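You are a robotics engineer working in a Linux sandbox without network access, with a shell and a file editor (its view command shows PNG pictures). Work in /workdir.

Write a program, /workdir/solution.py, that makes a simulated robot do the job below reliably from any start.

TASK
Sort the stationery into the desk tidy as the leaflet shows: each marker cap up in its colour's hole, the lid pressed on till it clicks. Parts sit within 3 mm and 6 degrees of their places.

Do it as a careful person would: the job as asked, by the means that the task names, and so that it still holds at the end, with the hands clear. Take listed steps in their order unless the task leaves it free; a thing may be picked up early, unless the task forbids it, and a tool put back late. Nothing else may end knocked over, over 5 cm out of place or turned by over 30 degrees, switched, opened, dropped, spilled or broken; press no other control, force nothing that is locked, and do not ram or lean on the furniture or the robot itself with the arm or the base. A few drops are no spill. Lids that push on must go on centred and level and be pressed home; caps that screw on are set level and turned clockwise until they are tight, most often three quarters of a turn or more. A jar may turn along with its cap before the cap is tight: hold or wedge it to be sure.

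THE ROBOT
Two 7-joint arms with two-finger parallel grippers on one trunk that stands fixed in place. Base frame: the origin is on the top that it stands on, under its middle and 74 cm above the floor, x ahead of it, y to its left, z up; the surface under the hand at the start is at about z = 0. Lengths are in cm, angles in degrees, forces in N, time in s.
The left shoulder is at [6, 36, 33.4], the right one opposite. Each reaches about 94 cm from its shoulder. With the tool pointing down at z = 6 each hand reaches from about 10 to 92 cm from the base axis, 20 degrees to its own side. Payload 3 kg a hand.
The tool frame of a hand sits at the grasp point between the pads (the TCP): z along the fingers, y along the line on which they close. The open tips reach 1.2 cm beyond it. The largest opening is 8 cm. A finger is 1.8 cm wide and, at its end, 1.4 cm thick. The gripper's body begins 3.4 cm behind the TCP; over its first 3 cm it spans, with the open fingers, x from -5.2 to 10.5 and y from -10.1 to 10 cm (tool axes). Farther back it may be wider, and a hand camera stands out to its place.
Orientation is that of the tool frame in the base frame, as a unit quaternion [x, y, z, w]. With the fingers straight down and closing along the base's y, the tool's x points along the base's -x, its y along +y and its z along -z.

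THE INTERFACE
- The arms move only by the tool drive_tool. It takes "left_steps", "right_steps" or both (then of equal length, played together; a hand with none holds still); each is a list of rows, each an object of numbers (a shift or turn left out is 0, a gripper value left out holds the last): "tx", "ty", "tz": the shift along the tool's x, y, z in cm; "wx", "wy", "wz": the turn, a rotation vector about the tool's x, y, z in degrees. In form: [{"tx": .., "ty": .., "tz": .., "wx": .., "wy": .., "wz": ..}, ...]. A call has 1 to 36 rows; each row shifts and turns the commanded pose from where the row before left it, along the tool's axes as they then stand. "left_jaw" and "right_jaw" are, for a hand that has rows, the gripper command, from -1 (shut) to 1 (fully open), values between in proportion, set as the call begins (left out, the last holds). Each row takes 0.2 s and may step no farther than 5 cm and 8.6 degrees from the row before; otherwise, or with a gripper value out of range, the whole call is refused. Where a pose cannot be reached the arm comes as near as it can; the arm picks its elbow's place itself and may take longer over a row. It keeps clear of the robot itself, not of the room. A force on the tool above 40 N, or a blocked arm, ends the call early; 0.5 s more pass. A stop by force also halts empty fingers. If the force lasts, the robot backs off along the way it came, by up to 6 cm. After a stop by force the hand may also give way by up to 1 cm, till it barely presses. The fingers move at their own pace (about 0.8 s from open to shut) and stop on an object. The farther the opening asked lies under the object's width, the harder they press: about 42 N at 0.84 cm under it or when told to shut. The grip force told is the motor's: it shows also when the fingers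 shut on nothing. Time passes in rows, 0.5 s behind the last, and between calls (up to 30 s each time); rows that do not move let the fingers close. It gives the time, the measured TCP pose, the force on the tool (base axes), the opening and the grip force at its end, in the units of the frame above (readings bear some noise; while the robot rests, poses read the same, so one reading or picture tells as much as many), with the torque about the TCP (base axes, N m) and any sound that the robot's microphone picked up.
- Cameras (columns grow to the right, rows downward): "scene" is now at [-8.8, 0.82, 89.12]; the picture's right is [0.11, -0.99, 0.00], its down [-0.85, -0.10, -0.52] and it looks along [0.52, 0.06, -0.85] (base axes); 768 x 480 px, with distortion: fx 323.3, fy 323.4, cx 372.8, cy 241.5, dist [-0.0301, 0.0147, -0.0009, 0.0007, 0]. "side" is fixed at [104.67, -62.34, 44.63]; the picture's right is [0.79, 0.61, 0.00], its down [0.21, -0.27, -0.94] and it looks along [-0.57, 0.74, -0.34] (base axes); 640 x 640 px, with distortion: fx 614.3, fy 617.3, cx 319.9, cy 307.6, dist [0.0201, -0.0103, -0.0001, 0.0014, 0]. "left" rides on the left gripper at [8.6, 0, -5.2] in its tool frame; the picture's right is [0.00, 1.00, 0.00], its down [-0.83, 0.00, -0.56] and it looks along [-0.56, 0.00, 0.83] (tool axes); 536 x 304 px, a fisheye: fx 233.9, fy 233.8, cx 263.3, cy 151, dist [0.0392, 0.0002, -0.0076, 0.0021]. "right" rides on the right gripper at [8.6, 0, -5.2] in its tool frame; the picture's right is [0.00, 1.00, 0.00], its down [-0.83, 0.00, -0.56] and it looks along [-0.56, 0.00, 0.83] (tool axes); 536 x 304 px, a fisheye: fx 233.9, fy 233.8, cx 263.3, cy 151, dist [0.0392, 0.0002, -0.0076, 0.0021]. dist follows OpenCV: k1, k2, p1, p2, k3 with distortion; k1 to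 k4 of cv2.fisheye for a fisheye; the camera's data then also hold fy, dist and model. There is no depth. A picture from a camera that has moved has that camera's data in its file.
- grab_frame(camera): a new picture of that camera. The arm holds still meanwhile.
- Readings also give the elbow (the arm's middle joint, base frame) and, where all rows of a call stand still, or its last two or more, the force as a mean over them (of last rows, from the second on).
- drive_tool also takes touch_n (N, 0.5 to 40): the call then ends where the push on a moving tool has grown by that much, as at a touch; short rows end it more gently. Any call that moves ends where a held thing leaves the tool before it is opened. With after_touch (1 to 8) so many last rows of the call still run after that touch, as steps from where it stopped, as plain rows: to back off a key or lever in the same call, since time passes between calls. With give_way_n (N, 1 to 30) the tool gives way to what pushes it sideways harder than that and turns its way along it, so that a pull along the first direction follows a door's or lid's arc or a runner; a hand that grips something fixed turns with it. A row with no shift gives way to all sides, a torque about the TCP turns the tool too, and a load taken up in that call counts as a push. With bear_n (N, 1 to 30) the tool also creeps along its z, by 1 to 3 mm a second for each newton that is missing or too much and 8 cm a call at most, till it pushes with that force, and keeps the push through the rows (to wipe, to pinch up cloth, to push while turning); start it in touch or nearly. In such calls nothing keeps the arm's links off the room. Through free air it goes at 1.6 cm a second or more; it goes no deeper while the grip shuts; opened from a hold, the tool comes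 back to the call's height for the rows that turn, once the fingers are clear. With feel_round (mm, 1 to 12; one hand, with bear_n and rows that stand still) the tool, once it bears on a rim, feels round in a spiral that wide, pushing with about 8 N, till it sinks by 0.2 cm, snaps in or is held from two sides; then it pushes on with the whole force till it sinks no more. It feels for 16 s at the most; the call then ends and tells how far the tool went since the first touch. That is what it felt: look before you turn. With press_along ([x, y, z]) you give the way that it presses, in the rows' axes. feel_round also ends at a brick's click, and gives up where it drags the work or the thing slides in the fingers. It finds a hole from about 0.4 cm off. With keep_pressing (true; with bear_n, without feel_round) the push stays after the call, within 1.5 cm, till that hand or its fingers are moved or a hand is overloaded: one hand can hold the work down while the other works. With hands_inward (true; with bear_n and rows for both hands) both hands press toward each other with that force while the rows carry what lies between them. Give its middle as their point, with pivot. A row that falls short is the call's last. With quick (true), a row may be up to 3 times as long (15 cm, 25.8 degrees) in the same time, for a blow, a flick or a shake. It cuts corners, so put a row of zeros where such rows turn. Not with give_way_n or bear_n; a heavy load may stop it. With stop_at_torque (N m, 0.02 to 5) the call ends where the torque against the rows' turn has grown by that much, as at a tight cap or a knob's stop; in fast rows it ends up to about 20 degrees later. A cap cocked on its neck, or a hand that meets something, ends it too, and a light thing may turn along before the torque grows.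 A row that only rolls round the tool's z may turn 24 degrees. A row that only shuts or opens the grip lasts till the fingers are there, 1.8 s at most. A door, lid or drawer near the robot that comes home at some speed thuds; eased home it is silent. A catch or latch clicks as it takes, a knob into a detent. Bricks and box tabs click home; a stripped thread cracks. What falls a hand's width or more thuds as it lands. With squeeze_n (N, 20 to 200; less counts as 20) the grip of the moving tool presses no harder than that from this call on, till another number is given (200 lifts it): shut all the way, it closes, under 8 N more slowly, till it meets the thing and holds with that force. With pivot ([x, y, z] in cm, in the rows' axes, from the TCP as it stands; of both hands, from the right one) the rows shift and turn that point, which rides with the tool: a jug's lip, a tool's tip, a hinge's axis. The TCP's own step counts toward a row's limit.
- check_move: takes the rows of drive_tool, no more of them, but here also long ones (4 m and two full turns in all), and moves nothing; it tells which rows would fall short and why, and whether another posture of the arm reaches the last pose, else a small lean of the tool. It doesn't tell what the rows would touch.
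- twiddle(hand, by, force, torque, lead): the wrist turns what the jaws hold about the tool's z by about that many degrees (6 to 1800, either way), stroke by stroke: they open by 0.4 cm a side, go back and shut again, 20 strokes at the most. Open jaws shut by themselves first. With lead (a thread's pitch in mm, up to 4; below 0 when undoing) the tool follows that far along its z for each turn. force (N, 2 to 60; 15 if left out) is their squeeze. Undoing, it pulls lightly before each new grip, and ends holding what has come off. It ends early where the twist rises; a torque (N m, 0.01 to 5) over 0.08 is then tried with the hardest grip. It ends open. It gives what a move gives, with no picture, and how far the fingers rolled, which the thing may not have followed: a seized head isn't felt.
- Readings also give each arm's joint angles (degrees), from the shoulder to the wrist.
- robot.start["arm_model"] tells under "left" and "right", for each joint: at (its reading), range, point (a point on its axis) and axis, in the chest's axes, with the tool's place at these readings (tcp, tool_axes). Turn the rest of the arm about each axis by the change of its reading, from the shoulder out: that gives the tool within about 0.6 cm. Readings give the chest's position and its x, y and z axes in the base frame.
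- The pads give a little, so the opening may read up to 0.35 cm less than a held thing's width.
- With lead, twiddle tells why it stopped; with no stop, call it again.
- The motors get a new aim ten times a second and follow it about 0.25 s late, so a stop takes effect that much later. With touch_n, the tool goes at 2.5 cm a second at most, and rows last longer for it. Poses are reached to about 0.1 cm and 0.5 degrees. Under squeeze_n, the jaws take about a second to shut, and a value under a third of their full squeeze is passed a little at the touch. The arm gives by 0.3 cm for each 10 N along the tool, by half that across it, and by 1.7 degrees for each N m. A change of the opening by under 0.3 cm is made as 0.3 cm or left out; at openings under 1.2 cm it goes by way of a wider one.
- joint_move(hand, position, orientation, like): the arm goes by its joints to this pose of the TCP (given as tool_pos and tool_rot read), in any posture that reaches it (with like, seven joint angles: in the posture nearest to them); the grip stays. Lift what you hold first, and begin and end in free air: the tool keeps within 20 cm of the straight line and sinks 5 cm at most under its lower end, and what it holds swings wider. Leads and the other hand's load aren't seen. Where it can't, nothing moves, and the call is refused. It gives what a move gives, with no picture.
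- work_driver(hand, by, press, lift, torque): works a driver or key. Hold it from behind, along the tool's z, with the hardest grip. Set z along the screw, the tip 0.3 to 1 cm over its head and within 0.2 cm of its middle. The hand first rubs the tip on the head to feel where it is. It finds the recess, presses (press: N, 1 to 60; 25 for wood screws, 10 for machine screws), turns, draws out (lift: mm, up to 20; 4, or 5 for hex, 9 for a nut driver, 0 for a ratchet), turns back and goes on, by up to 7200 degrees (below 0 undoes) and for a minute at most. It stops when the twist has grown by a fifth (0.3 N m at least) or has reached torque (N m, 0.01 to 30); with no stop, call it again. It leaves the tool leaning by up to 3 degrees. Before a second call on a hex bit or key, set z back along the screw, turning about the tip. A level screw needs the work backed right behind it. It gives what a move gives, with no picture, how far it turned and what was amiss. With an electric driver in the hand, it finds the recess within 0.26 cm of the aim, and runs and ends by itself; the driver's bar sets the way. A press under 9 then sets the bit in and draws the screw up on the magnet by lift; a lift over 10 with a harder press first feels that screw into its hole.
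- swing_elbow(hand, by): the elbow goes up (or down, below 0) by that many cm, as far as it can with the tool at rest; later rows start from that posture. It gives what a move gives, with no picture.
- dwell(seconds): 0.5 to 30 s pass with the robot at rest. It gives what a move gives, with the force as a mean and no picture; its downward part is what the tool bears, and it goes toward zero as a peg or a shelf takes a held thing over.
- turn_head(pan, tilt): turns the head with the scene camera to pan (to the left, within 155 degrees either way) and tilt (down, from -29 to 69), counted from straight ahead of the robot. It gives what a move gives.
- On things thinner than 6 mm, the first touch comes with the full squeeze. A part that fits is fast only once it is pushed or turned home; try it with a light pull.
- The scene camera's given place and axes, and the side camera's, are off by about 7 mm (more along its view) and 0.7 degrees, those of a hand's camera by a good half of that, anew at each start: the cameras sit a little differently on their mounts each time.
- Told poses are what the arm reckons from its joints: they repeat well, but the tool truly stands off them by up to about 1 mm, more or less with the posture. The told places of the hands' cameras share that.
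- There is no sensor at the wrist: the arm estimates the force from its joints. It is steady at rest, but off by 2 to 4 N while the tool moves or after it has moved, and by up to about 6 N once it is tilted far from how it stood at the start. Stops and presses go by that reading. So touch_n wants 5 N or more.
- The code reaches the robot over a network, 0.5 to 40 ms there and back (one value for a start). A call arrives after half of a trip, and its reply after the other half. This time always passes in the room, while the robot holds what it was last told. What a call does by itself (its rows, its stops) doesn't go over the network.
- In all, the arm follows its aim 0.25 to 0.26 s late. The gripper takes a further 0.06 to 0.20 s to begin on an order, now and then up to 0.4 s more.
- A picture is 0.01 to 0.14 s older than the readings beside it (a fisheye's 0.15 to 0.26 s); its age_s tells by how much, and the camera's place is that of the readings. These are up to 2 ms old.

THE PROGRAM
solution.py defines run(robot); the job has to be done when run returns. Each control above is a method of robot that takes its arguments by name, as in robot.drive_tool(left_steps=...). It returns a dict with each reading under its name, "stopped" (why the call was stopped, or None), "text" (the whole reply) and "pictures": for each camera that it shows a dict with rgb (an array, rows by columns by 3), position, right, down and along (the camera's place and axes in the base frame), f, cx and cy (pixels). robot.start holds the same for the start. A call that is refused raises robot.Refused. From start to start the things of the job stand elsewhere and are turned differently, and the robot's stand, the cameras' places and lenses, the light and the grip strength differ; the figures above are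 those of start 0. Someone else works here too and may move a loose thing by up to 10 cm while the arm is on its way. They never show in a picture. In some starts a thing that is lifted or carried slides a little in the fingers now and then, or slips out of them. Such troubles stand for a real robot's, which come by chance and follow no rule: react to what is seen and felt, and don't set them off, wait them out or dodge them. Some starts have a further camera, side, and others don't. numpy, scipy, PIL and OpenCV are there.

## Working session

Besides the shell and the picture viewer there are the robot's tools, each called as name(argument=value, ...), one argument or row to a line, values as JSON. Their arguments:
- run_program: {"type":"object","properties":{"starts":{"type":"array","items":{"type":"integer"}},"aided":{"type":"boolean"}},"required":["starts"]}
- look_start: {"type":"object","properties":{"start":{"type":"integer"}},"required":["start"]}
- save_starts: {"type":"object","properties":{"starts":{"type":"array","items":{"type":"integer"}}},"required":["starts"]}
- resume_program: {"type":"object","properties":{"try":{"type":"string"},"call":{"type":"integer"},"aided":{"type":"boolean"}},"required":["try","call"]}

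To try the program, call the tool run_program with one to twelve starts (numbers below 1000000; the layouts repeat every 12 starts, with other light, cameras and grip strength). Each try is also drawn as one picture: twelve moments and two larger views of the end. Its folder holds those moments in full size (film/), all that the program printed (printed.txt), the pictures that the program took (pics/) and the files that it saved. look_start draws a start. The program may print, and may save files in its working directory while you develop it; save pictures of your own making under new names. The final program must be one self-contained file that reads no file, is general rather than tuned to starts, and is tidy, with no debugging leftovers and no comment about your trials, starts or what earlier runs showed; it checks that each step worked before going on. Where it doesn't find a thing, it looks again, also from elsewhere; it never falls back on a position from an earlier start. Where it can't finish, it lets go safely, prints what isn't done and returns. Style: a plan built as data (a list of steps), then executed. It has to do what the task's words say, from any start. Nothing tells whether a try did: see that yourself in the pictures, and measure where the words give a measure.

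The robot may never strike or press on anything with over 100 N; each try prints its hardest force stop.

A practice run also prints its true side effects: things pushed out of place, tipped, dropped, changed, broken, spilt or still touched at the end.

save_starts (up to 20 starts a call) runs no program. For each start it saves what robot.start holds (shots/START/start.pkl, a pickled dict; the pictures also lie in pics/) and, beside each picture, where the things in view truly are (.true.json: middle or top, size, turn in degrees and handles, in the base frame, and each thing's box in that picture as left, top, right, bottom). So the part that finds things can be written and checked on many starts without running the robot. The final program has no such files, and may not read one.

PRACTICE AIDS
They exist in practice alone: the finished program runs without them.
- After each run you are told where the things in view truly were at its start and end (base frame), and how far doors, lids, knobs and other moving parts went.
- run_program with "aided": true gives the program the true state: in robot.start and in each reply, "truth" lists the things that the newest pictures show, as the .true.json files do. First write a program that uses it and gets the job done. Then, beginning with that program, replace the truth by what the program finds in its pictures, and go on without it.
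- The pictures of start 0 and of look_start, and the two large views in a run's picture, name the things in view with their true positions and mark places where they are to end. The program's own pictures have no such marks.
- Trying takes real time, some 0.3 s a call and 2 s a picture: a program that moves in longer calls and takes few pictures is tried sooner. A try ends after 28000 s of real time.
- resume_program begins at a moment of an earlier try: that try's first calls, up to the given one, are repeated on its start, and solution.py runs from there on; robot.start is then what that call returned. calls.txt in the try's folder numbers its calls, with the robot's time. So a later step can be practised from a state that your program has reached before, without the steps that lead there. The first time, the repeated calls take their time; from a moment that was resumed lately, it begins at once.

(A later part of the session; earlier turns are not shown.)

```bash
cd /workdir && wc -l src/*.py && cat src/00_head.py src/10_geometry.py src/20_shapes.py
```

```text
   15 src/00_head.py
  100 src/10_geometry.py
  229 src/20_shapes.py
  452 src/25_vision.py
   73 src/30_chain.py
  105 src/35_hand.py
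   64 src/40_plan.py
  410 src/50_job.py
 1448 total
"""Sort the stationery into the desk tidy, in the order of the leaflet.

The hands' cameras find each thing by fitting a model of its edges and colours. Every step of PLAN is looked at,
picked up, lined up over its place, set down and looked at again; what isn't right is done over.
"""
import contextlib
import functools
import itertools
from dataclasses import dataclass

import cv2
import numpy as np
from scipy.optimize import linear_sum_assignment
from scipy.spatial.transform import Rotation


# ---------------------------------------------------------------- geometry (cm, degrees)

X, Y, Z = np.eye(3)


def unit(v):
    v = np.asarray(v, float)
    return v / (np.linalg.norm(v, axis=-1, keepdims=True) + 1e-12)


def shift(x=0.0, y=0.0, z=0.0):
    T = np.eye(4)
    T[:3, 3] = x, y, z
    return T


def turn(axis, degrees):
    T = np.eye(4)
    T[:3, :3] = cv2.Rodrigues(np.radians(degrees) * np.asarray(axis, float))[0]
    return T


DOWN = turn(Y, 180)


def frame(rotation, position):
    T = np.eye(4)
    T[:3, :3], T[:3, 3] = rotation, position
    return T


def inverse(T):
    return frame(T[:3, :3].T, -T[:3, :3].T @ T[:3, 3])


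def apply(T, points):
    return np.asarray(points, float) @ T[:3, :3].T + T[:3, 3]


def rotation_vector(R):
    return Rotation.from_matrix(R[:3, :3]).as_rotvec()


def from_twist(twist):
    return frame(cv2.Rodrigues(np.array(twist[3:], float))[0], twist[:3])


def to_twist(T):
    return np.r_[T[:3, 3], rotation_vector(T)]


def gap(A, B):
    """Distance and angle between two poses."""
    twist = to_twist(inverse(A) @ B)
    return np.linalg.norm(twist[:3]), np.degrees(np.linalg.norm(twist[3:]))


def blend(A, B, share):
    twist = to_twist(inverse(A) @ B)
    return A @ from_twist(twist * share)


def heading(T):
    return np.degrees(np.arctan2(T[1, 0], T[0, 0]))


def lean(T):
    return np.degrees(np.arccos(np.clip(T[2, 2], -1, 1)))


def box(x, y, z):
    """A box as (middle, half size); each extent is a pair, or a half size about zero."""
    span = np.array([(-e, e) if np.isscalar(e) else sorted(e) for e in (x, y, z)], float)
    return np.array([span.mean(1), (span[:, 1] - span[:, 0]) / 2])


def hidden(eye, points, boxes):
    """Which points lie behind one of the boxes, seen from the eye (all in the boxes' frame)."""
    way = points - eye
    way = np.where(np.abs(way) < 1e-9, 1e-9, way)[:, None]
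    a = (boxes[:, 0] - boxes[:, 1] - eye) / way
    b = (boxes[:, 0] + boxes[:, 1] - eye) / way
    enter, leave = np.minimum(a, b).max(2), np.maximum(a, b).min(2)
    return ((enter < leave) & (leave > 0) & (enter < 1)).any(1)


def box_distance(points, boxes):
    """Signed distance of each point from the nearest box."""
    q = np.abs(points[:, None] - boxes[:, 0]) - boxes[:, 1]
    return (np.linalg.norm(np.maximum(q, 0), axis=2) + np.minimum(q.max(2), 0)).min(1)


def box_edges(boxes, step=0.9):
    """Points along the edges of boxes."""
    points = []
    for (middle, half), axis, signs in itertools.product(boxes, range(3), itertools.product((1, -1), repeat=2)):
        along = np.linspace(-1, 1, 2 + int(2 * half[axis] / step))
        points.append(middle + half * np.roll(np.c_[along, np.tile(signs, (len(along), 1))], axis, 1))
    return np.unique(np.vstack(points).round(3), axis=0)
# ---------------------------------------------------------------- what the things look like

CONVEX, OUTLINE, CONCAVE, FLAT, SIDE, BAND = range(6)
BROAD = np.full(3, np.nan)  # the step across a face that is never too narrow to be told from its neighbour
SIGNS = list(itertools.product((1, -1), repeat=2))
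COLOURS = ["wood", "brown", "paper", "frost", "white", "black", "pink", "lime", "red", "green", "blue"]


class Shape:
    """The edges, coloured spots and boxes of one kind of thing. Its origin is the middle of its foot."""

    def __init__(self, turns, boxes, hides_itself=False, rests=(shift(),)):
        self.turns, self.hides_itself, self.rests = turns, hides_itself, rests
        self.spins = [turn(Z, 360 / turns * k) for k in range(turns)]
        self.boxes = np.array(boxes)
        self.hull = box_edges(self.boxes)
        low, high = self.hull.min(0), self.hull.max(0)
        self.middle, self.half = (low + high) / 2, (high - low) / 2
        self.edges, self.spots = np.zeros((0, 20)), np.zeros((0, 7))

    def edge(self, point, way, one, other, kind, radius=0.0):
        """A point of an edge between two faces, each given as (normal, step across the face)."""
        self.edges = np.vstack([self.edges, np.r_[point, unit(way), unit(one[0]), one[1], unit(other[0]), other[1], kind, radius]])

    def line(self, a, b, one, other, kind=CONVEX, trim=0.3, radius=0.0, step=0.35):
        a, way = np.array(a, float), np.subtract(b, a)
        length = np.linalg.norm(way)
        count = max(1, int((length - 2 * trim) / max(step, length / 30)))
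        for along in trim + (np.arange(count) + 0.5) / count * (length - 2 * trim):
            self.edge(a + way * along / length, way, one, other, kind, radius)

    def rim(self, x, half_x, half_y, z, top, side, kind=CONVEX, out=1, up=1, trim=0.3):
        """A level rectangle of edges, between a face that looks up or down and walls that look out or in."""
        sense = 1 if kind == CONCAVE else -1
        for way, across, along in ((X, half_x, half_y), (-X, half_x, half_y), (Y, half_y, half_x), (-Y, half_y, half_x)):
            middle, half = np.array([x, 0, z]) + way * across, np.cross(Z, way) * along
            faces = (Z * up, sense * out * way * top), (out * way, sense * up * Z * side)
            self.line(middle - half, middle + half, *faces, kind, min(trim, 0.8 * along))

    def uprights(self, half_x, half_y, low, high, kind=CONVEX):
        for a, b in SIGNS:
            faces = (a * X, -2 * b * half_y * Y), (b * Y, -2 * a * half_x * X)
            self.line([a * half_x, b * half_y, low], [a * half_x, b * half_y, high], *faces, kind)

    def block(self, half_x, half_y, low, high, top=9.0):
        self.rim(0, half_x, half_y, high, min(top, 2 * half_x, 2 * half_y), high - low)
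        self.rim(0, half_x, half_y, low, 2 * min(half_x, half_y), high - low, up=-1)
        if high - low > 1:
            self.uprights(half_x, half_y, low, high)

    def paint(self, colour, xs, ys, zs, normal=Z):
        for point in itertools.product(xs, ys, zs):
            self.spots = np.vstack([self.spots, np.r_[point, normal, COLOURS.index(colour)]])


def walls(x, y, z, inner_x, inner_y):
    """Four boxes round an opening; all extents are pairs."""
    return [box((x[0], inner_x[0]), y, z), box((inner_x[1], x[1]), y, z),
            box(inner_x, (y[0], inner_y[0]), z), box(inner_x, (inner_y[1], y[1]), z)]


def base_shape():
    boxes = walls((-17, -6.5), (-6, 6), (1, 1.8), (-15.7, -7.9), (-3.9, 3.9))
    boxes += walls((-6.5, 17), (-6, 6), (1, 1.8), (-5.1, 15.5), (-4.7, 4.7))
    shape = Shape(1, boxes + [box(17, 6, (0, 1))], hides_itself=True)
    shape.block(17, 6, 0, 1.8, top=1.2)
    for x, half_x, half_y in ((-11.8, 3.9, 3.9), (5.2, 10.3, 4.7)):
        shape.rim(x, half_x, half_y, 1.8, 1.2, 0.8, out=-1)
        shape.rim(x, half_x, half_y, 1.0, 5, 0.8, CONCAVE, out=-1)
    shape.paint("wood", np.linspace(-15, 15, 7), (-5.3, 5.3), [1.8])
    return shape


def pot_shape():
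    boxes = walls((-3.75, 3.75), (-3.75, 3.75), (0, 9), (-3.5, 3.5), (-3.5, 3.5)) + [box(3.5, 3.5, (0, 0.4))]
    shape = Shape(4, boxes, hides_itself=True)
    shape.rim(0, 3.78, 3.78, 8.93, 7, 9, OUTLINE, trim=0.7)
    shape.rim(0, 3.73, 3.73, 0, 7, 9, OUTLINE, up=-1, trim=0.7)
    shape.rim(0, 3.48, 3.48, 8.93, 0.3, 9, out=-1, trim=0.7)
    shape.uprights(3.68, 3.68, 0.5, 8.3, OUTLINE)
    shape.paint("black", (-2, 0, 2), (-2, 0, 2), [0.5])
    shape.paint("black", (-3.5, 3.5), (-3.5, 3.5), (3, 6, 8.5), 0 * Z)
    return shape


HOLES = {"black": (-1.8, 1.8), "blue": (1.8, 1.8), "red": (-1.8, -1.8), "green": (1.8, -1.8)}


def grid_shape():
    shape = Shape(1, [box(3.9, 3.9, (2.2, 2.58)), box(3.25, 3.25, (0, 2.2)), box(0.46, 0.46, (2.58, 4.35))], hides_itself=True)
    shape.block(3.9, 3.9, 2.2, 2.58)
    shape.rim(0, 3.25, 3.25, 0, 6, 2, up=-1, trim=0.8)
    for colour, (x, y) in HOLES.items():
        for count, angle in enumerate(np.radians(np.arange(0, 360, 22.5))):
            out = np.array([np.cos(angle), np.sin(angle), 0])
            for radius, inside, outside in ((1.5, 0.48, 0.5), (1.02, 1.0, 0.48)):
                shape.edge([x, y, 2.58] + radius * out, np.cross(Z, out), (Z, -inside * out), (Z, outside * out), FLAT)
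            if count % 2:
                shape.paint(colour, [x + 1.26 * out[0]], [y + 1.26 * out[1]], [2.6])
    for x, y in ((3.4, 3.4), (3.2, 0), (0, 3.2)):
        shape.paint("white", {x, -x}, {y, -y}, [2.6])
    return shape


def marker_shape(colour):
    boxes = [box(x, y, (0, 13.5)) for x, y in ((0.81, 0.3), (0.6, 0.6), (0.3, 0.81))]
    shape = Shape(16, boxes, rests=[shift(z=0.85) @ turn(X, -90) @ shift(z=-6.75)])
    free = (Z, BROAD), (Z, BROAD)
    for radius in (0.84, -0.84):
        shape.line(0.5 * Z, 12.8 * Z, *free, SIDE, radius=radius)
    for (z, radius, up), angle in itertools.product(((13.49, 0.68, Z), (0.07, 0.62, -Z)), np.radians(np.arange(0, 360, 22.5))):
        out = np.array([np.cos(angle), np.sin(angle), 0])
        shape.edge(z * Z + radius * out, np.cross(Z, out), (up, -out), (out, -up), OUTLINE)
    for z, side in itertools.product((1.19, 4.03, 6.62, 9.25), np.linspace(-0.55, 0.55, 6)):
        shape.edge(z * Z, Z, *free, BAND, side)
    for out in (X, Y, -X, -Y):
        shape.paint(colour, [0.7 * out[0]], [0.7 * out[1]], (5.0, 5.3, 5.6, 10.2, 10.8, 11.4, 12.0, 12.6), out)
        shape.paint("white", [0.7 * out[0]], [0.7 * out[1]], (2.2, 2.6, 3.0, 7.6, 7.9, 8.3), out)
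    shape.paint(colour, (-0.2, 0.2), (-0.2, 0.2), [13.5])
    return shape


def case_shape():
    boxes = walls((-10.2, 10.2), (-4.6, 4.6), (0, 4.6), (-9.95, 9.95), (-4.35, 4.35)) + [box(9.95, 4.35, (0, 0.4))]
    shape = Shape(2, boxes)
    shape.rim(0, 10.21, 4.6, 4.55, 9, 4, OUTLINE, trim=1.2)
    shape.rim(0, 10.19, 4.57, 0, 9, 4, OUTLINE, up=-1, trim=1.2)
    shape.paint("frost", np.linspace(-9, 9, 7), (-3.5, 0, 3.5), [2.3], 0 * Z)
    return shape


def lid_shape():
    shape = Shape(2, [box(10.55, 4.95, (0, 1.1)), box(3, 0.71, (1.1, 2.8))])
    shape.rim(0, 10.58, 4.97, 0.95, 9, 9, OUTLINE, trim=1.3)
    shape.rim(0, 10.58, 4.97, 0, 9, 9, OUTLINE, up=-1, trim=1.3)
    shape.rim(0, 3, 0.71, 2.69, 1.4, 1.5, OUTLINE, trim=0.6)
    shape.rim(0, 3, 0.71, 1.16, 1.4, 1.5, OUTLINE, up=-1, trim=0.6)
    shape.paint("frost", np.linspace(-9.5, 9.5, 7), (-3.8, 3.8), [1.1])
    return shape


def divider_shape():
    """A plate with a light top edge, of which the corners and the part that stands out of the holder are described."""
    shape = Shape(2, [box(0.1, 4.25, (0, 3.9))], rests=[shift(z=0.5), shift(z=0.1) @ turn(Y, 90) @ shift(z=-1.95)])
    for a, b in SIGNS:
        shape.line([0.11 * a, 0, 3.88], [0.11 * a, 4.24 * b, 3.88], (a * X + 0.25 * Z, BROAD), (a * X, BROAD), trim=0.15)
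        shape.line([0.11 * a, 4.24 * b, 1.3], [0.11 * a, 4.24 * b, 3.8], (a * X, BROAD), (b * Y, BROAD), OUTLINE, 0.1)
        for z, up in ((3.88, Z), (0, -Z)):
            shape.edge([0.02 * a, 4.24 * b, z], X, (up, BROAD), (b * Y, BROAD), OUTLINE)
    shape.paint("black", [0], (-3.5, -1.7, 0, 1.7, 3.5), (1.8, 2.5, 3.2), 0 * Z)
    return shape


def memo_shape():
    shape = Shape(2, [box(2.55, 3.8, (0, 1.7))])
    shape.block(2.56, 3.81, 0, 1.69)
    shape.paint("pink", (-1.9, 0, 1.9), np.linspace(-3.1, 3.1, 5), [1.7])
    return shape


def clip_shape(colour):
    """A foldback clip as it lies: the wedge toward -y, the wires toward +y."""
    shape = Shape(1, [box(2.05, (-3.55, -0.95), (0, 1.6)), box(1.0, (-0.95, 3.55), (0, 0.7))])
    ridge, lip, heel = np.array([0, -3.46, 1.65]), np.array([0, -0.92, 0.74]), np.array([0, -3.58, 0])
    slope, half = np.cross(X, lip - ridge), 2.07 * X
    shape.line(ridge - half, ridge + half, (slope, lip - ridge), (-Y, heel - ridge))
    shape.line(heel - half, heel + half, (-Z, 2 * Y), (-Y, ridge - heel))
    shape.line(lip - half, lip + half, (slope, ridge - lip), (-Z, -2 * Y))
    for side in (1, -1):
        shape.line(ridge + side * half, lip + side * half, (slope, -side * 4 * X), (side * X, -0.7 * Z))
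        shape.line(ridge + side * half, heel + side * half, (-Y, -side * 4 * X), (side * X, 1.5 * Y))
        wire = [(0.92, -0.9, 0.6), (0.4, 1.45, 0.4), (0.97, 2.6, 0.3), (0.85, 3.15, 0.25), (0.0, 3.5, 0.2)]
        for a, b in zip(wire, wire[1:]):
            shape.line(np.multiply(a, (side, 1, 1)), np.multiply(b, (side, 1, 1)), (Z, BROAD), (Z, BROAD), FLAT, 0.0)
    for y, z in ((-2.9, 1.45), (-2.2, 1.2), (-1.5, 0.95)):
        shape.paint(colour, (-1.5, -0.5, 0.5, 1.5), [y], [z], 0 * Z)
    return shape


def leaflet_shape():
    """The sheet on its stand, facing +x when upright, with the frames of its print."""
    shape = Shape(1, [box((-3, 0), 21, (0, 29.7))], rests=[shift(z=-0.6) @ turn(Y, -30)])
    for left, right, low, high in ((-21, 21, 0, 29.7), (-10.1, 10.1, 9.7, 18.5), (5.55, 19.4, 2.2, 7.0)):
        corners = [(0, left, low), (0, right, low), (0, right, high), (0, left, high)]
        for a, b in zip(corners, corners[1:] + corners[:1]):
            across = 3 * unit(np.cross(X, np.subtract(b, a)))
            shape.line(a, b, (X, across), (X, -across), FLAT)
    shape.paint("paper", [0], (-20.5, -9, 3, 13, 20.5), (1.4, 8.5), X)
    shape.paint("brown", [0], (6, 7, 8.5, 9.7), (2.6, 6.6), X)
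    return shape


SHAPES = {
    "base": base_shape(), "case": case_shape(), "lid": lid_shape(),
    "pot": pot_shape(), "grid": grid_shape(),
    "first memo block": memo_shape(), "second memo block": memo_shape(),
    **{colour + " marker": marker_shape(colour) for colour in HOLES},
    "pink clip": clip_shape("pink"), "green clip": clip_shape("lime"),
    "first divider": divider_shape(), "second divider": divider_shape(),
    "leaflet": leaflet_shape(), "holder": Shape(2, [box(3.4, 5, (0, 1.6))]),
}


def fingers_shape():
    """The edges of the pads that a hand's own camera sees while its fingers stand wide open."""
    shape = Shape(1, [box(0.9, 5.4, 0.9)])
    edges = [((0.88, 4.15, 0.905), (0.88, 4.85, 0.905)), ((0.88, 4.945, 0.8), (0.88, 4.945, -0.4)),
             ((0.63, 4.85, -0.6), (-0.67, 4.85, -0.6)), ((-0.82, 4.15, -0.635), (-0.82, 4.75, -0.635))]
    for side, ends in itertools.product((1, -1), edges):
        shape.line(*np.multiply(ends, (1, side, 1)), (X, BROAD), (X, BROAD), FLAT, 0.0, step=0.2)
    return shape


FINGERS = fingers_shape()


def hand_boxes(opening):
    """The gripper in its tool frame: fingers, body and camera."""
    boxes = [box(3.2, 10.2, (-10, -3.4)), box((-5.3, -3), 2.2, (-8.2, -4.2)), box(5, 5, (-24, -10)),
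             box((3, 11), 1.6, (-8.6, -3.9))]
    for side in (1, -1):
        for inner, outer, z in ((0, 1.4, (-0.9, 1.2)), (0.1, 2.0, (-1.6, -0.9)), (0.3, 2.6, (-3.4, -1.6))):
            boxes.append(box(0.95, (side * (opening / 2 + inner), side * (opening / 2 + outer)), z))
    return np.array(boxes)


@functools.cache
def hand_body(opening):
    return hand_boxes(opening), box_edges(hand_boxes(opening))
```

```bash
cd /workdir && cat src/25_vision.py
```

```text
# ---------------------------------------------------------------- pictures

BOARD, WALL = 0.9, 70.0
BENCH = (20, -45), (82, 68)
LANDMARKS = ("base", "case", "lid", "grid", "first memo block", "second memo block", "red marker", "green marker", "blue marker")
SURE = 0.6
SHADE = (-0.07, 0.08, -0.24)
LOOKS = {  # middle and spread of log(red / green), log(blue / green) and log(brightness), taken against the wood
    "wood": ((0.03, -0.07, -0.1), (0.05, 0.07, 0.25)), "paper": ((-0.08, 0.2, 0.25), (0.05, 0.05, 0.2)),
    "brown": ((0.2, -0.2, -0.55), (0.08, 0.12, 0.25)),
    "frost": ((-0.2, 0.27, 0.24), (0.045, 0.04, 0.12)), "white": ((-0.16, 0.23, 0.45), (0.05, 0.04, 0.16)),
    "black": ((-0.15, 0.22, -1.15), (0.1, 0.12, 0.3)), "pink": ((0.3, 0.28, 0.1), (0.05, 0.04, 0.25)),
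    "lime": ((-0.27, -0.37, -0.2), (0.05, 0.06, 0.25)), "red": ((0.75, 0.16, -0.3), (0.15, 0.07, 0.25)),
    "green": ((-0.8, -0.15, -0.35), (0.16, 0.1, 0.25)), "blue": ((-0.38, 0.88, -0.25), (0.1, 0.14, 0.25)),
}


class View:
    """One picture of a hand's camera. The camera stands at told @ hand.mount @ offset."""

    def __init__(self, picture, hand):
        self.hand, self.tool = hand, hand.pose
        axes = Rotation.from_matrix(np.transpose([picture["right"], picture["down"], picture["along"]]))
        self.told, self.offset = frame(axes.as_matrix(), picture["position"]), np.eye(4)
        self.focal, self.centre = np.array([picture["f"], picture["fy"]]), np.array([picture["cx"], picture["cy"]])
        self.bend = np.r_[picture["dist"][3::-1], 1]
        image = cv2.GaussianBlur(np.asarray(picture["rgb"], np.float32), (0, 0), 0.6)
        height, width = image.shape[:2]
        self.field = cv2.circle(np.zeros((height, width), np.uint8), (width // 2, height // 2), int(0.47 * width), 1, -1)
        cv2.rectangle(self.field, (0, 0), (width - 1, height - 1), 0, 7)
        lens = inverse(self.tool) @ self.told @ hand.mount
        pixels = np.dstack(np.meshgrid(np.arange(1, width, 2), np.arange(1, height, 2)))
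        parts = hand_boxes(hand.opening)[[0, 4, 5, 6, 7, 8, 9]] + [[0], [0.15]]
        covered = hidden(lens[:3, 3], apply(lens, 30 * self.rays(pixels.reshape(-1, 2))), parts).reshape(pixels.shape[:2])
        self.open = self.field * cv2.resize(1 - covered.astype(np.uint8), (width, height), interpolation=cv2.INTER_NEAREST)
        red, green, blue = np.log(image + 8).transpose(2, 0, 1)
        self.tints = np.dstack([red - green, blue - green, (red + green + blue) / 3])
        warm, pale = self.tints[..., 0], self.tints[..., 1]
        woody = (warm > -0.1) & (warm < 0.4) & (pale < -0.1) & (pale > -0.8) & (green > 3.6)
        self.tints -= np.median(self.tints[woody], axis=0) if woody.sum() > 1000 else (0.15, -0.35, 4.7)
        self.image = image * 110 / np.median(image[woody] if woody.sum() > 1000 else image)

    @property
    def camera(self):
        return self.told @ self.hand.mount @ self.offset

    @property
    def drift(self):
        """Takes a pose in the room to the pose that the arm has to be told, near where it stood."""
        return self.told @ self.hand.mount @ inverse(self.camera)

    def nudge(self, twist):
        self.offset = self.offset @ from_twist(twist)

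    def project(self, points):
        radius = np.hypot(points[..., 0], points[..., 1]) + 1e-9
        angle = np.minimum(np.arctan2(radius, points[..., 2]), 1.4)
        return points[..., :2] * (angle * np.polyval(self.bend, angle ** 2) / radius)[..., None] * self.focal + self.centre

    def rays(self, pixels):
        flat, angles = (pixels - self.centre) / self.focal, np.linspace(0, 1.4, 50)
        angle = np.interp(np.linalg.norm(flat, axis=1), angles * np.polyval(self.bend, angles ** 2), angles)
        return np.c_[unit(flat) * np.sin(angle)[:, None], np.cos(angle)]

    def shows(self, pixels, shape=None):
        return sample(self.field if shape is FINGERS else self.open, pixels) > 0


def sample(image, pixels):
    if not pixels.size:
        return np.zeros(pixels.shape[:-1] + image.shape[2:])
    flat = pixels.reshape(len(pixels), -1, 2).astype(np.float32)
    values = cv2.remap(image, flat[..., 0], flat[..., 1], cv2.INTER_LINEAR, borderMode=cv2.BORDER_REPLICATE)
    return values.reshape(pixels.shape[:-1] + image.shape[2:])


def likeness(tints, colour):
    """How well tints fit a colour, in the light or in shade, from 0 to 1."""
    middle, scatter = np.array(LOOKS[colour], np.float32)
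    off, shade = (tints - middle) / scatter, np.float32(SHADE) / scatter
    return np.exp(-np.maximum((off ** 2).sum(-1) - (off @ shade) ** 2 / (1 + shade @ shade) - 4, 0) / 8)


def facing_edges(shape, eye):
    """The edges of a shape that an eye (in the shape's frame) faces: points, ways, steps across both faces."""
    point, way, one, across_one, other, across_other = (shape.edges[:, i:i + 3] for i in range(0, 18, 3))
    kind, radius = shape.edges[:, 18], shape.edges[:, 19:]
    ray = unit(eye - point)
    sees_one, sees_other = (ray * one).sum(1) > 0, (ray * other).sum(1) > 0
    keep = np.select([kind == CONVEX, kind == OUTLINE, kind >= SIDE], [sees_one | sees_other, sees_one != sees_other, True],
                     sees_one & sees_other)
    keep &= np.abs((ray * way).sum(1)) < 0.94
    aside = unit(np.cross(way, ray))
    out = np.cross(aside, way) * np.sqrt(np.maximum(1 - radius ** 2, 0)) + aside * radius
    band = (kind == BAND)[:, None]
    point = point + np.where(band, 0.84 * out, aside * radius)
    way = np.where(band, np.cross(way, out), way)
    plain = (sees_one & sees_other & (kind < SIDE))[:, None]
    return point[keep], way[keep], np.where(plain, [across_one, across_other], np.nan)[:, keep]


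class Thing:
    """A thing in the room: it has a pose, or a grip (its pose in the tool frame) while a hand holds it."""

    def __init__(self, name, shape, hand=None, grip=None):
        self.name, self.shape, self.hand, self.grip = name, shape, hand, grip
        self.pose = self.parent = self.first_grip = self.origin = None

    @property
    def middle(self):
        return apply(self.pose, self.shape.middle)

    def like(self, pose):
        """Of the poses in which it looks as it does, the one that is turned most like the given one."""
        return min((self.pose @ spin for spin in self.shape.spins), key=lambda own: gap(own, pose)[1])

    def seen_from(self, view):
        if self.hand:
            tool = view.tool if self.hand is view.hand else self.hand.pose
            return inverse(view.told @ view.hand.mount) @ tool @ self.grip
        return inverse(view.camera) @ self.pose

    def pivot(self):
        """The frame in which it is nudged, seen from the thing: the tool's, or level through its middle."""
        return inverse(self.grip) if self.hand else inverse(self.pose) @ shift(*self.middle)

    def nudge(self, twist):
        if self.hand:
            self.grip = from_twist(twist) @ self.grip
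        else:
            self.pose = shift(*self.middle) @ from_twist(twist) @ shift(*-self.middle) @ self.pose


def spread(across, up, tilt, yaw):
    return np.r_[across, across, up, np.radians([tilt, tilt, yaw])]


MOUNT = spread(0.35, 0.35, 0.4, 0.4)
JITTER = spread(0.05, 0.05, 0.08, 0.08)
LEVEL = spread(0.35, 0.005, 0.05, 3)
FREE = spread(0.35, 0.25, 4, 3)


class Sight:
    """The edges of one thing in one picture, and how strong the picture's edges are to either side of each."""

    def __init__(self, view, thing, others, reach):
        self.view, self.thing, self.others = view, thing, others
        self.pose = thing.seen_from(view)
        point, way, across = facing_edges(thing.shape, inverse(self.pose)[:3, 3])
        pixel = view.project(apply(self.pose, point))
        along = unit(view.project(apply(self.pose, point + 0.05 * way)) - pixel)
        normal = along[:, ::-1] * (-1, 1)
        widths = ((view.project(apply(self.pose, point + across)) - pixel) * normal).sum(2)
        keep = self.in_sight(point) & ~(np.abs(widths) < 2.5).any(0)
        self.point, self.pixel, self.normal, along = point[keep], pixel[keep], normal[keep], along[keep]
        self.count = len(self.point)
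        if self.count:
            seen = apply(self.pose, self.point)
            self.slope = np.stack([((view.project(seen + 1e-3 * axis) - self.pixel) * self.normal).sum(1) / 1e-3
                                   for axis in np.eye(3)], 1)
            steps = np.arange(-reach - 1, reach + 1.1, 0.5)
            strip = (self.pixel[:, None, None] + steps[:, None, None] * self.normal[:, None, None]
                     + np.arange(-2, 3)[:, None] * along[:, None, None])
            profile = sample(view.image, strip).mean(2)
            self.steps, self.strength = steps[2:-2], np.linalg.norm(profile[:, 4:] - profile[:, :-4], axis=2) / 2

    def in_sight(self, points):
        seen = apply(self.pose, points)
        keep = self.view.shows(self.view.project(seen), self.thing.shape) & (np.linalg.norm(seen, axis=1) < 50)
        nearer = seen - 0.3 * unit(seen)
        for other in self.others:
            if keep.any() and (other is not self.thing or other.shape.hides_itself):
                back = inverse(other.seen_from(self.view))
                keep[keep] = ~hidden(back[:3, 3], apply(back, nearer[keep]), other.shape.boxes - [[0], [0.07]])
        return keep

    def lever(self, loose):
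        """Pixels by which each edge moves for a twist of the thing, or else of the camera."""
        pivot, sense = (self.thing.pivot(), 1) if loose is self.thing else (inverse(self.pose), -1)
        slope = sense * self.slope @ (self.pose @ pivot)[:3, :3]
        return np.c_[slope, np.cross(apply(inverse(pivot), self.point), slope)]

    def misses(self):
        """How far off the nearest edge of the picture lies for each, and how far that can be trusted."""
        before, at, after = self.strength[:, :-2], self.strength[:, 1:-1], self.strength[:, 2:]
        steps = self.steps[1:-1]
        merit = np.where((at >= before) & (at > after), np.minimum(at, 25) * np.exp(-1.4 * (steps / steps[-1]) ** 2), 0)
        best = np.arange(self.count), merit.argmax(1)
        miss = steps[best[1]] + 0.25 * (before - after)[best] / np.minimum((before - 2 * at + after)[best], -1e-6)
        trust = np.where(merit[best] > 0, np.clip((at[best] - 2) / 8, 0, 1), 0)
        return np.where(trust > 0, miss, 0), trust

    def colours(self):
        """The colour that each spot in sight should have, and how well it has it."""
        spots = self.thing.shape.spots
        facing = (unit(inverse(self.pose)[:3, 3] - spots[:, :3]) * spots[:, 3:6]).sum(1)
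        spots = spots[self.in_sight(spots[:, :3]) & ((facing > 0.2) | (facing == 0))]
        tints = sample(self.view.tints, self.view.project(apply(self.pose, spots[:, :3])))
        return [(spot[6], likeness(tint, COLOURS[int(spot[6])])) for tint, spot in zip(tints, spots)]


class Chart:
    """Pictures laid over each other on level planes, to find things from above."""

    CELL, LEVEL = 0.3, 0.6

    def __init__(self, views, low, high):
        self.views, self.layers = views, {}
        self.places = np.dstack(np.meshgrid(*(np.arange(a, b, self.CELL) for a, b in zip(low, high)), indexing="ij"))

    def layer(self, level, colour):
        """How well each place on a plane fits a colour or, with none, its edges by twice their angle."""
        if (level, colour) not in self.layers:
            points = np.dstack([self.places, np.full(self.places.shape[:2], level * self.LEVEL)])
            total, weights = 0, 0.1
            for view in self.views:
                seen = apply(inverse(view.camera), points)
                pixels = view.project(seen)
                weight = view.shows(pixels) * (30 / np.maximum(np.linalg.norm(seen, axis=2), 22)) ** 4
                if colour:
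                    value = likeness(sample(view.tints, pixels), colour)
                else:
                    along_x, along_y = np.gradient(sample(view.image, pixels), axis=(0, 1))
                    double = ((along_x + 1j * along_y) ** 2).sum(2)
                    value = double / (np.abs(double) + 30)
                total, weights = total + weight * value, weights + weight
            value = total / weights
            self.layers[level, colour] = [cv2.GaussianBlur(part.astype(np.float32), (0, 0), 0.9) for part in (value.real, value.imag)]
        return self.layers[level, colour]

    def candidates(self, shape, rest, count):
        """The likeliest poses of a shape that stands as given, at any place and heading."""
        point, way, _ = facing_edges(shape, apply(inverse(rest), [0, 0, 35]))
        point, way, normals = apply(rest, point), way @ rest[:3, :3].T, shape.spots[:, 3:6]
        spots = shape.spots[normals @ rest[2, :3] >= 0.45 * np.linalg.norm(normals, axis=1)]
        usable = np.flatnonzero((np.abs(way[:, 2]) < 0.9) & (point[:, 2] < rest[2, 3] + 10.5))
        usable = usable[np.linspace(0, len(usable) - 1, 50).astype(int)]
        reach = np.linalg.norm(point[:, :2], axis=1).max()
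        border, size = int(reach / self.CELL) + 8, self.places.shape[:2]
        period = 360 / (shape.turns if lean(rest) < 1 else 1)
        yaws = np.linspace(0, period, int(period / min(10, 45 / reach)), endpoint=False)
        scores = np.zeros((len(yaws), size[0] + 2 * border, size[1] + 2 * border), np.float32)
        for score, yaw in zip(scores, yaws):
            def add(place, value, share):
                i, j = border - np.rint(place[:2] / self.CELL).astype(int)
                score[i:i + size[0], j:j + size[1]] += np.float32(share) * value

            spin = turn(Z, yaw)
            for place, (x, y, _) in zip(apply(spin, point[usable]), apply(spin, way[usable])):
                double = -complex(x, y) ** 2 / (x * x + y * y) / len(usable)
                for part, share in zip(self.layer(round(place[2] / self.LEVEL), None), (double.real, double.imag)):
                    add(place, part, share)
            for place, spot in zip(apply(spin @ rest, spots[:, :3]), spots):
                add(place, self.layer(round(place[2] / self.LEVEL), COLOURS[int(spot[6])])[0], 0.6 / len(spots))
        scores, found = scores[:, border:-border, border:-border], []
        for _ in range(count):
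            k, i, j = np.unravel_index(scores.argmax(), scores.shape)
            found.append((scores[k, i, j], shift(*self.places[i, j]) @ turn(Z, yaws[k]) @ rest))
            near = np.abs((yaws - yaws[k] + period / 2) % period - period / 2) < 30
            scores[near, max(i - 7, 0):i + 8, max(j - 7, 0):j + 8] = -1
        return found


class Room:
    """Where the things are, as far as the pictures have told."""

    def __init__(self):
        self.things = {name: Thing(name, shape) for name, shape in SHAPES.items()}

    def __getitem__(self, name):
        return self.things[name]

    def known(self):
        return [thing for thing in self.things.values() if thing.hand or thing.pose is not None]

    def sights(self, views, things, reach):
        others = [thing for thing in self.known() if thing.name != "leaflet"]
        sights = [Sight(view, thing, others, reach) for view in views for thing in things if thing.hand in (None, view.hand)]
        return [sight for sight in sights if sight.count > 3]

    def support(self, thing, views):
        """The shares of a thing's edges and colours that the pictures bear out, and how many edges they show."""
        sights = self.sights(views, [thing], 3)
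        if not sights:
            return 0.0, 0.0, 0
        miss, trust = np.hstack([sight.misses() for sight in sights])
        spots = np.reshape([spot for sight in sights for spot in sight.colours()], (-1, 2))
        colours = [(spots[spots[:, 0] == colour, 1].sum() + 0.6) / ((spots[:, 0] == colour).sum() + 1) for colour in set(spots[:, 0])]
        return np.mean(np.minimum(2 * trust, 1) / (1 + (miss / 1.2) ** 4)), min(colours, default=0.6), len(miss)

    def catch(self, loose, doubt, views, things):
        """Move a thing or a view to where most edges meet edges of the pictures, up to some two doubts away."""
        sights = self.sights(views, things, 2)
        if not sights:
            return
        swing = np.linalg.norm(np.vstack([sight.lever(loose) for sight in sights]) * doubt, axis=1)
        sights = self.sights(views, things, np.clip(np.ceil(2.5 * np.percentile(swing, 80)), 4, 40))
        lever, steps = np.vstack([sight.lever(loose) for sight in sights]), sights[0].steps
        strength = np.vstack([sight.strength for sight in sights]).astype(np.float32)
        merit = np.maximum(strength - 0.7 * cv2.blur(strength, (15, 1)), 0)
        merit = cv2.GaussianBlur(merit / (merit + 4), (0, 0), sigmaX=1.5, sigmaY=1e-3)
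        rows = np.arange(len(lever))[::1 + len(lever) // 400]
        dice = np.random.default_rng(0)
        tries = dice.normal(size=(3000, 6))
        for width in (0.3, 0.2, 0.12, 0.07, 0.04, 0.02):
            column = np.clip(np.rint(2 * ((tries * doubt) @ lever[rows].T - steps[0])), 0, len(steps) - 1).astype(int)
            score = merit[rows, column].mean(1) - 0.004 * (tries ** 2).sum(1)
            best = tries[np.argsort(-score)[:int(100 * width) + 1]]
            tries = np.vstack([best, np.repeat(best, 1200 // len(best), 0)])
            tries[len(best):] += width * dice.normal(size=tries[len(best):].shape)
        loose.nudge(best[0] * doubt)

    def fit(self, doubts, views, things, reaches=(4, 3, 2)):
        """Fit things, views and cameras (each with how far it may be off) to the pictures' edges, by least squares."""
        columns = {loose: np.arange(6) + 6 * count for count, loose in enumerate(doubts)}
        stiffness = np.hstack(list(doubts.values())) ** -2
        total = np.hstack([to_twist(loose.offset) if loose in views else np.zeros(6) for loose in doubts])
        for reach in reaches:
            matrix, pull = np.diag(stiffness), -stiffness * total
            for sight in self.sights(views, things, reach):
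                moving = [sight.thing, sight.view.hand] + ([] if sight.thing.hand else [sight.view])
                moving = [loose for loose in moving if loose in doubts]
                if moving:
                    miss, trust = sight.misses()
                    weight = 3 * trust / (1 + (4 * miss / reach) ** 2) / (1 + sight.count / 100)
                    lever = np.hstack([sight.lever(loose) for loose in moving])
                    where = np.hstack([columns[loose] for loose in moving])
                    matrix[np.ix_(where, where)] += lever.T @ (lever * weight[:, None])
                    pull[where] += lever.T @ (weight * miss)
            step = np.linalg.solve(matrix, pull)
            total += step
            for loose, where in columns.items():
                loose.nudge(step[where])

    def calibrate(self, views, reaches):
        """Find how the cameras truly sit on the hands, from pictures of the open fingers and the known things."""
        mounts = {view.hand: MOUNT for view in views}
        doubts = {**mounts, **{thing: spread(0.6, 0.01, 0.05, 2) for thing in self.known()}, **{view: JITTER for view in views}}
        self.fit(doubts, views, self.known() + [hand.fingers for hand in mounts], reaches)

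    def align(self, view, things, doubt, slack):
        """True the place of one picture's camera on things that stand still."""
        self.catch(view, doubt, [view], things)
        self.fit({view: slack}, [view], things)

    def taken(self, thing):
        """Whether a thing's middle lies where another thing is known to be."""
        for other in self.known():
            if other is not thing and not other.hand and other.name not in ("holder", "leaflet"):
                outline = other.shape.boxes if other.parent else np.array([[other.shape.middle, other.shape.half]])
                if box_distance(apply(inverse(other.pose), [thing.middle]), outline)[0] < 0.25:
                    return True
        return False

    def merit(self, thing, views):
        """How well the pictures bear out a thing's pose, from 0 to 1."""
        edges, colours, count = self.support(thing, views)
        return edges * min(1.0, colours / 0.6) * count / (count + 3)

    def refine(self, thing, views, doubt):
        """Fit a thing from near where it is taken to be. Tells the merit."""
        self.catch(thing, doubt, views, [thing])
        self.fit({thing: doubt}, views, [thing])
        return self.merit(thing, views)

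    def trials(self, thing, chart, stands, doubt):
        """The best fits of a thing on a chart, as (rank, merit, pose): where it is taken to be, and where it seems to be."""
        guesses = sorted((guess for stand in stands for guess in chart.candidates(thing.shape, stand, 6)), key=lambda guess: -guess[0])
        if thing.pose is not None:
            guesses.insert(0, (guesses[0][0] + 0.1, thing.pose))
        trials = []
        for likelihood, thing.pose in guesses:
            if len(trials) < 3 + len(stands) and not self.taken(thing):
                merit = self.refine(thing, chart.views, doubt)
                if not self.taken(thing):
                    trials.append((merit + 0.5 * likelihood, merit, thing.pose))
        thing.pose = None
        return trials

    def search(self, thing, chart, stands, doubt):
        """Find a thing on a chart. Where it isn't found, its pose is None."""
        _, merit, pose = max(self.trials(thing, chart, stands, doubt), key=lambda trial: trial[0], default=(0, 0, None))
        thing.pose = pose if merit > SURE else None
        return merit > SURE

    def assign(self, things, chart, doubt, least):
        """Find several things that lie on the board, each at a site of its own, so that they fit best all told."""
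        for thing in things:
            thing.pose = None
        sites, poses, ranks = [], {}, np.zeros((len(things), 4 * len(things)))
        for row, thing in enumerate(things):
            for rank, merit, pose in self.trials(thing, chart, [shift(z=BOARD) @ thing.shape.rests[0]], doubt):
                sites.append(apply(pose, thing.shape.middle)[:2])
                column = np.argmax(np.linalg.norm(sites - sites[-1], axis=1) < min(2.4, thing.shape.half[:2].min() + 1))
                if merit > least and rank > ranks[row, column]:
                    ranks[row, column], poses[row, column] = rank, pose
        for row, column in zip(*linear_sum_assignment(-ranks)):
            things[row].pose = poses.get((row, column))

    def rest(self, thing, views, floor=shift(z=BOARD), rests=None, favour=0.07):
        """Where a thing may as well be at rest on a floor as the way it was fitted, take it to be so. Tells the merit."""
        merit, fitted, shape = self.merit(thing, views), thing.pose, thing.shape
        stands = ((inverse(floor) @ fitted @ spin @ inverse(rest), rest) for rest in rests or shape.rests for spin in shape.spins)
        stand, rest = min(stands, key=lambda pair: round(lean(pair[0]), 3))
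        if lean(stand) < 14 and abs(stand[2, 3]) < 0.7:
            level = floor @ turn(Z, heading(stand)) @ rest
            thing.pose = shift(*(apply(fitted, shape.middle) - apply(level, shape.middle))[:2]) @ level
            if self.refine(thing, views, LEVEL) < merit - favour:
                thing.pose = fitted
        return self.merit(thing, views)

    def survey(self, above, aslant):
        """Find the things and true the cameras, from pictures of the whole bench."""
        views = above + aslant
        for hand in dict.fromkeys(view.hand for view in views):
            self.catch(hand, MOUNT * (1, 1, 1, 0, 0, 0), views, [hand.fingers])
        self.assign([self[name] for name in LANDMARKS], Chart(above, *BENCH), LEVEL, 0.3)
        self.calibrate(above, (8, 6, 4, 3))
        for view in aslant:
            self.align(view, self.known(), spread(0.5, 0.4, 0.3, 0.3), spread(3, 3, 1, 1))
        self.calibrate(views, (4, 4, 4, 3, 3, 2))
        self.assign([thing for thing in self.things.values() if len(thing.shape.edges)], Chart(views, *BENCH), FREE, SURE)
        for thing in self.known():
            self.rest(thing, views)
        self.calibrate(views, (3, 2, 2))
        first, second = self["first divider"].pose, self["second divider"].pose
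        if first is not None and second is not None:
            self["holder"].pose = shift(*(first + second)[:2, 3] / 2, BOARD) @ turn(Z, heading(first))

    def clearance(self, tool, opening, load=None, grip=None, skip=()):
        """The least distance from the gripper, with a load if given, to the things of the room."""
        bodies = [(tool, *hand_body(round(opening, 1)))]
        if load:
            bodies.append((tool @ grip, load.shape.boxes, load.shape.hull))
        least = 5.0
        for pose, boxes, hull in bodies:
            points = apply(pose, hull)
            least = min(least, WALL - points[:, 1].max())
            for thing in self.known():
                if not thing.hand and thing is not load and thing not in skip:
                    inside = apply(inverse(thing.pose), points)
                    near = (np.abs(inside - thing.shape.middle) < thing.shape.half + least + 1).all(1)
                    if near.any():
                        least = min(least, box_distance(inside[near], thing.shape.boxes).min(),
                                    box_distance(apply(inverse(pose) @ thing.pose, thing.shape.hull), boxes).min())
        return least

    def elbow_room(self, points):
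        """The least distance from the forearm and the wrist to the board and the things."""
        gaps = [box_distance(apply(inverse(thing.pose), points), thing.shape.boxes).min() for thing in self.known() if not thing.hand]
        return min(gaps + [points[:, 2].min() - BOARD, WALL - points[:, 1].max()]) - 6.5
```

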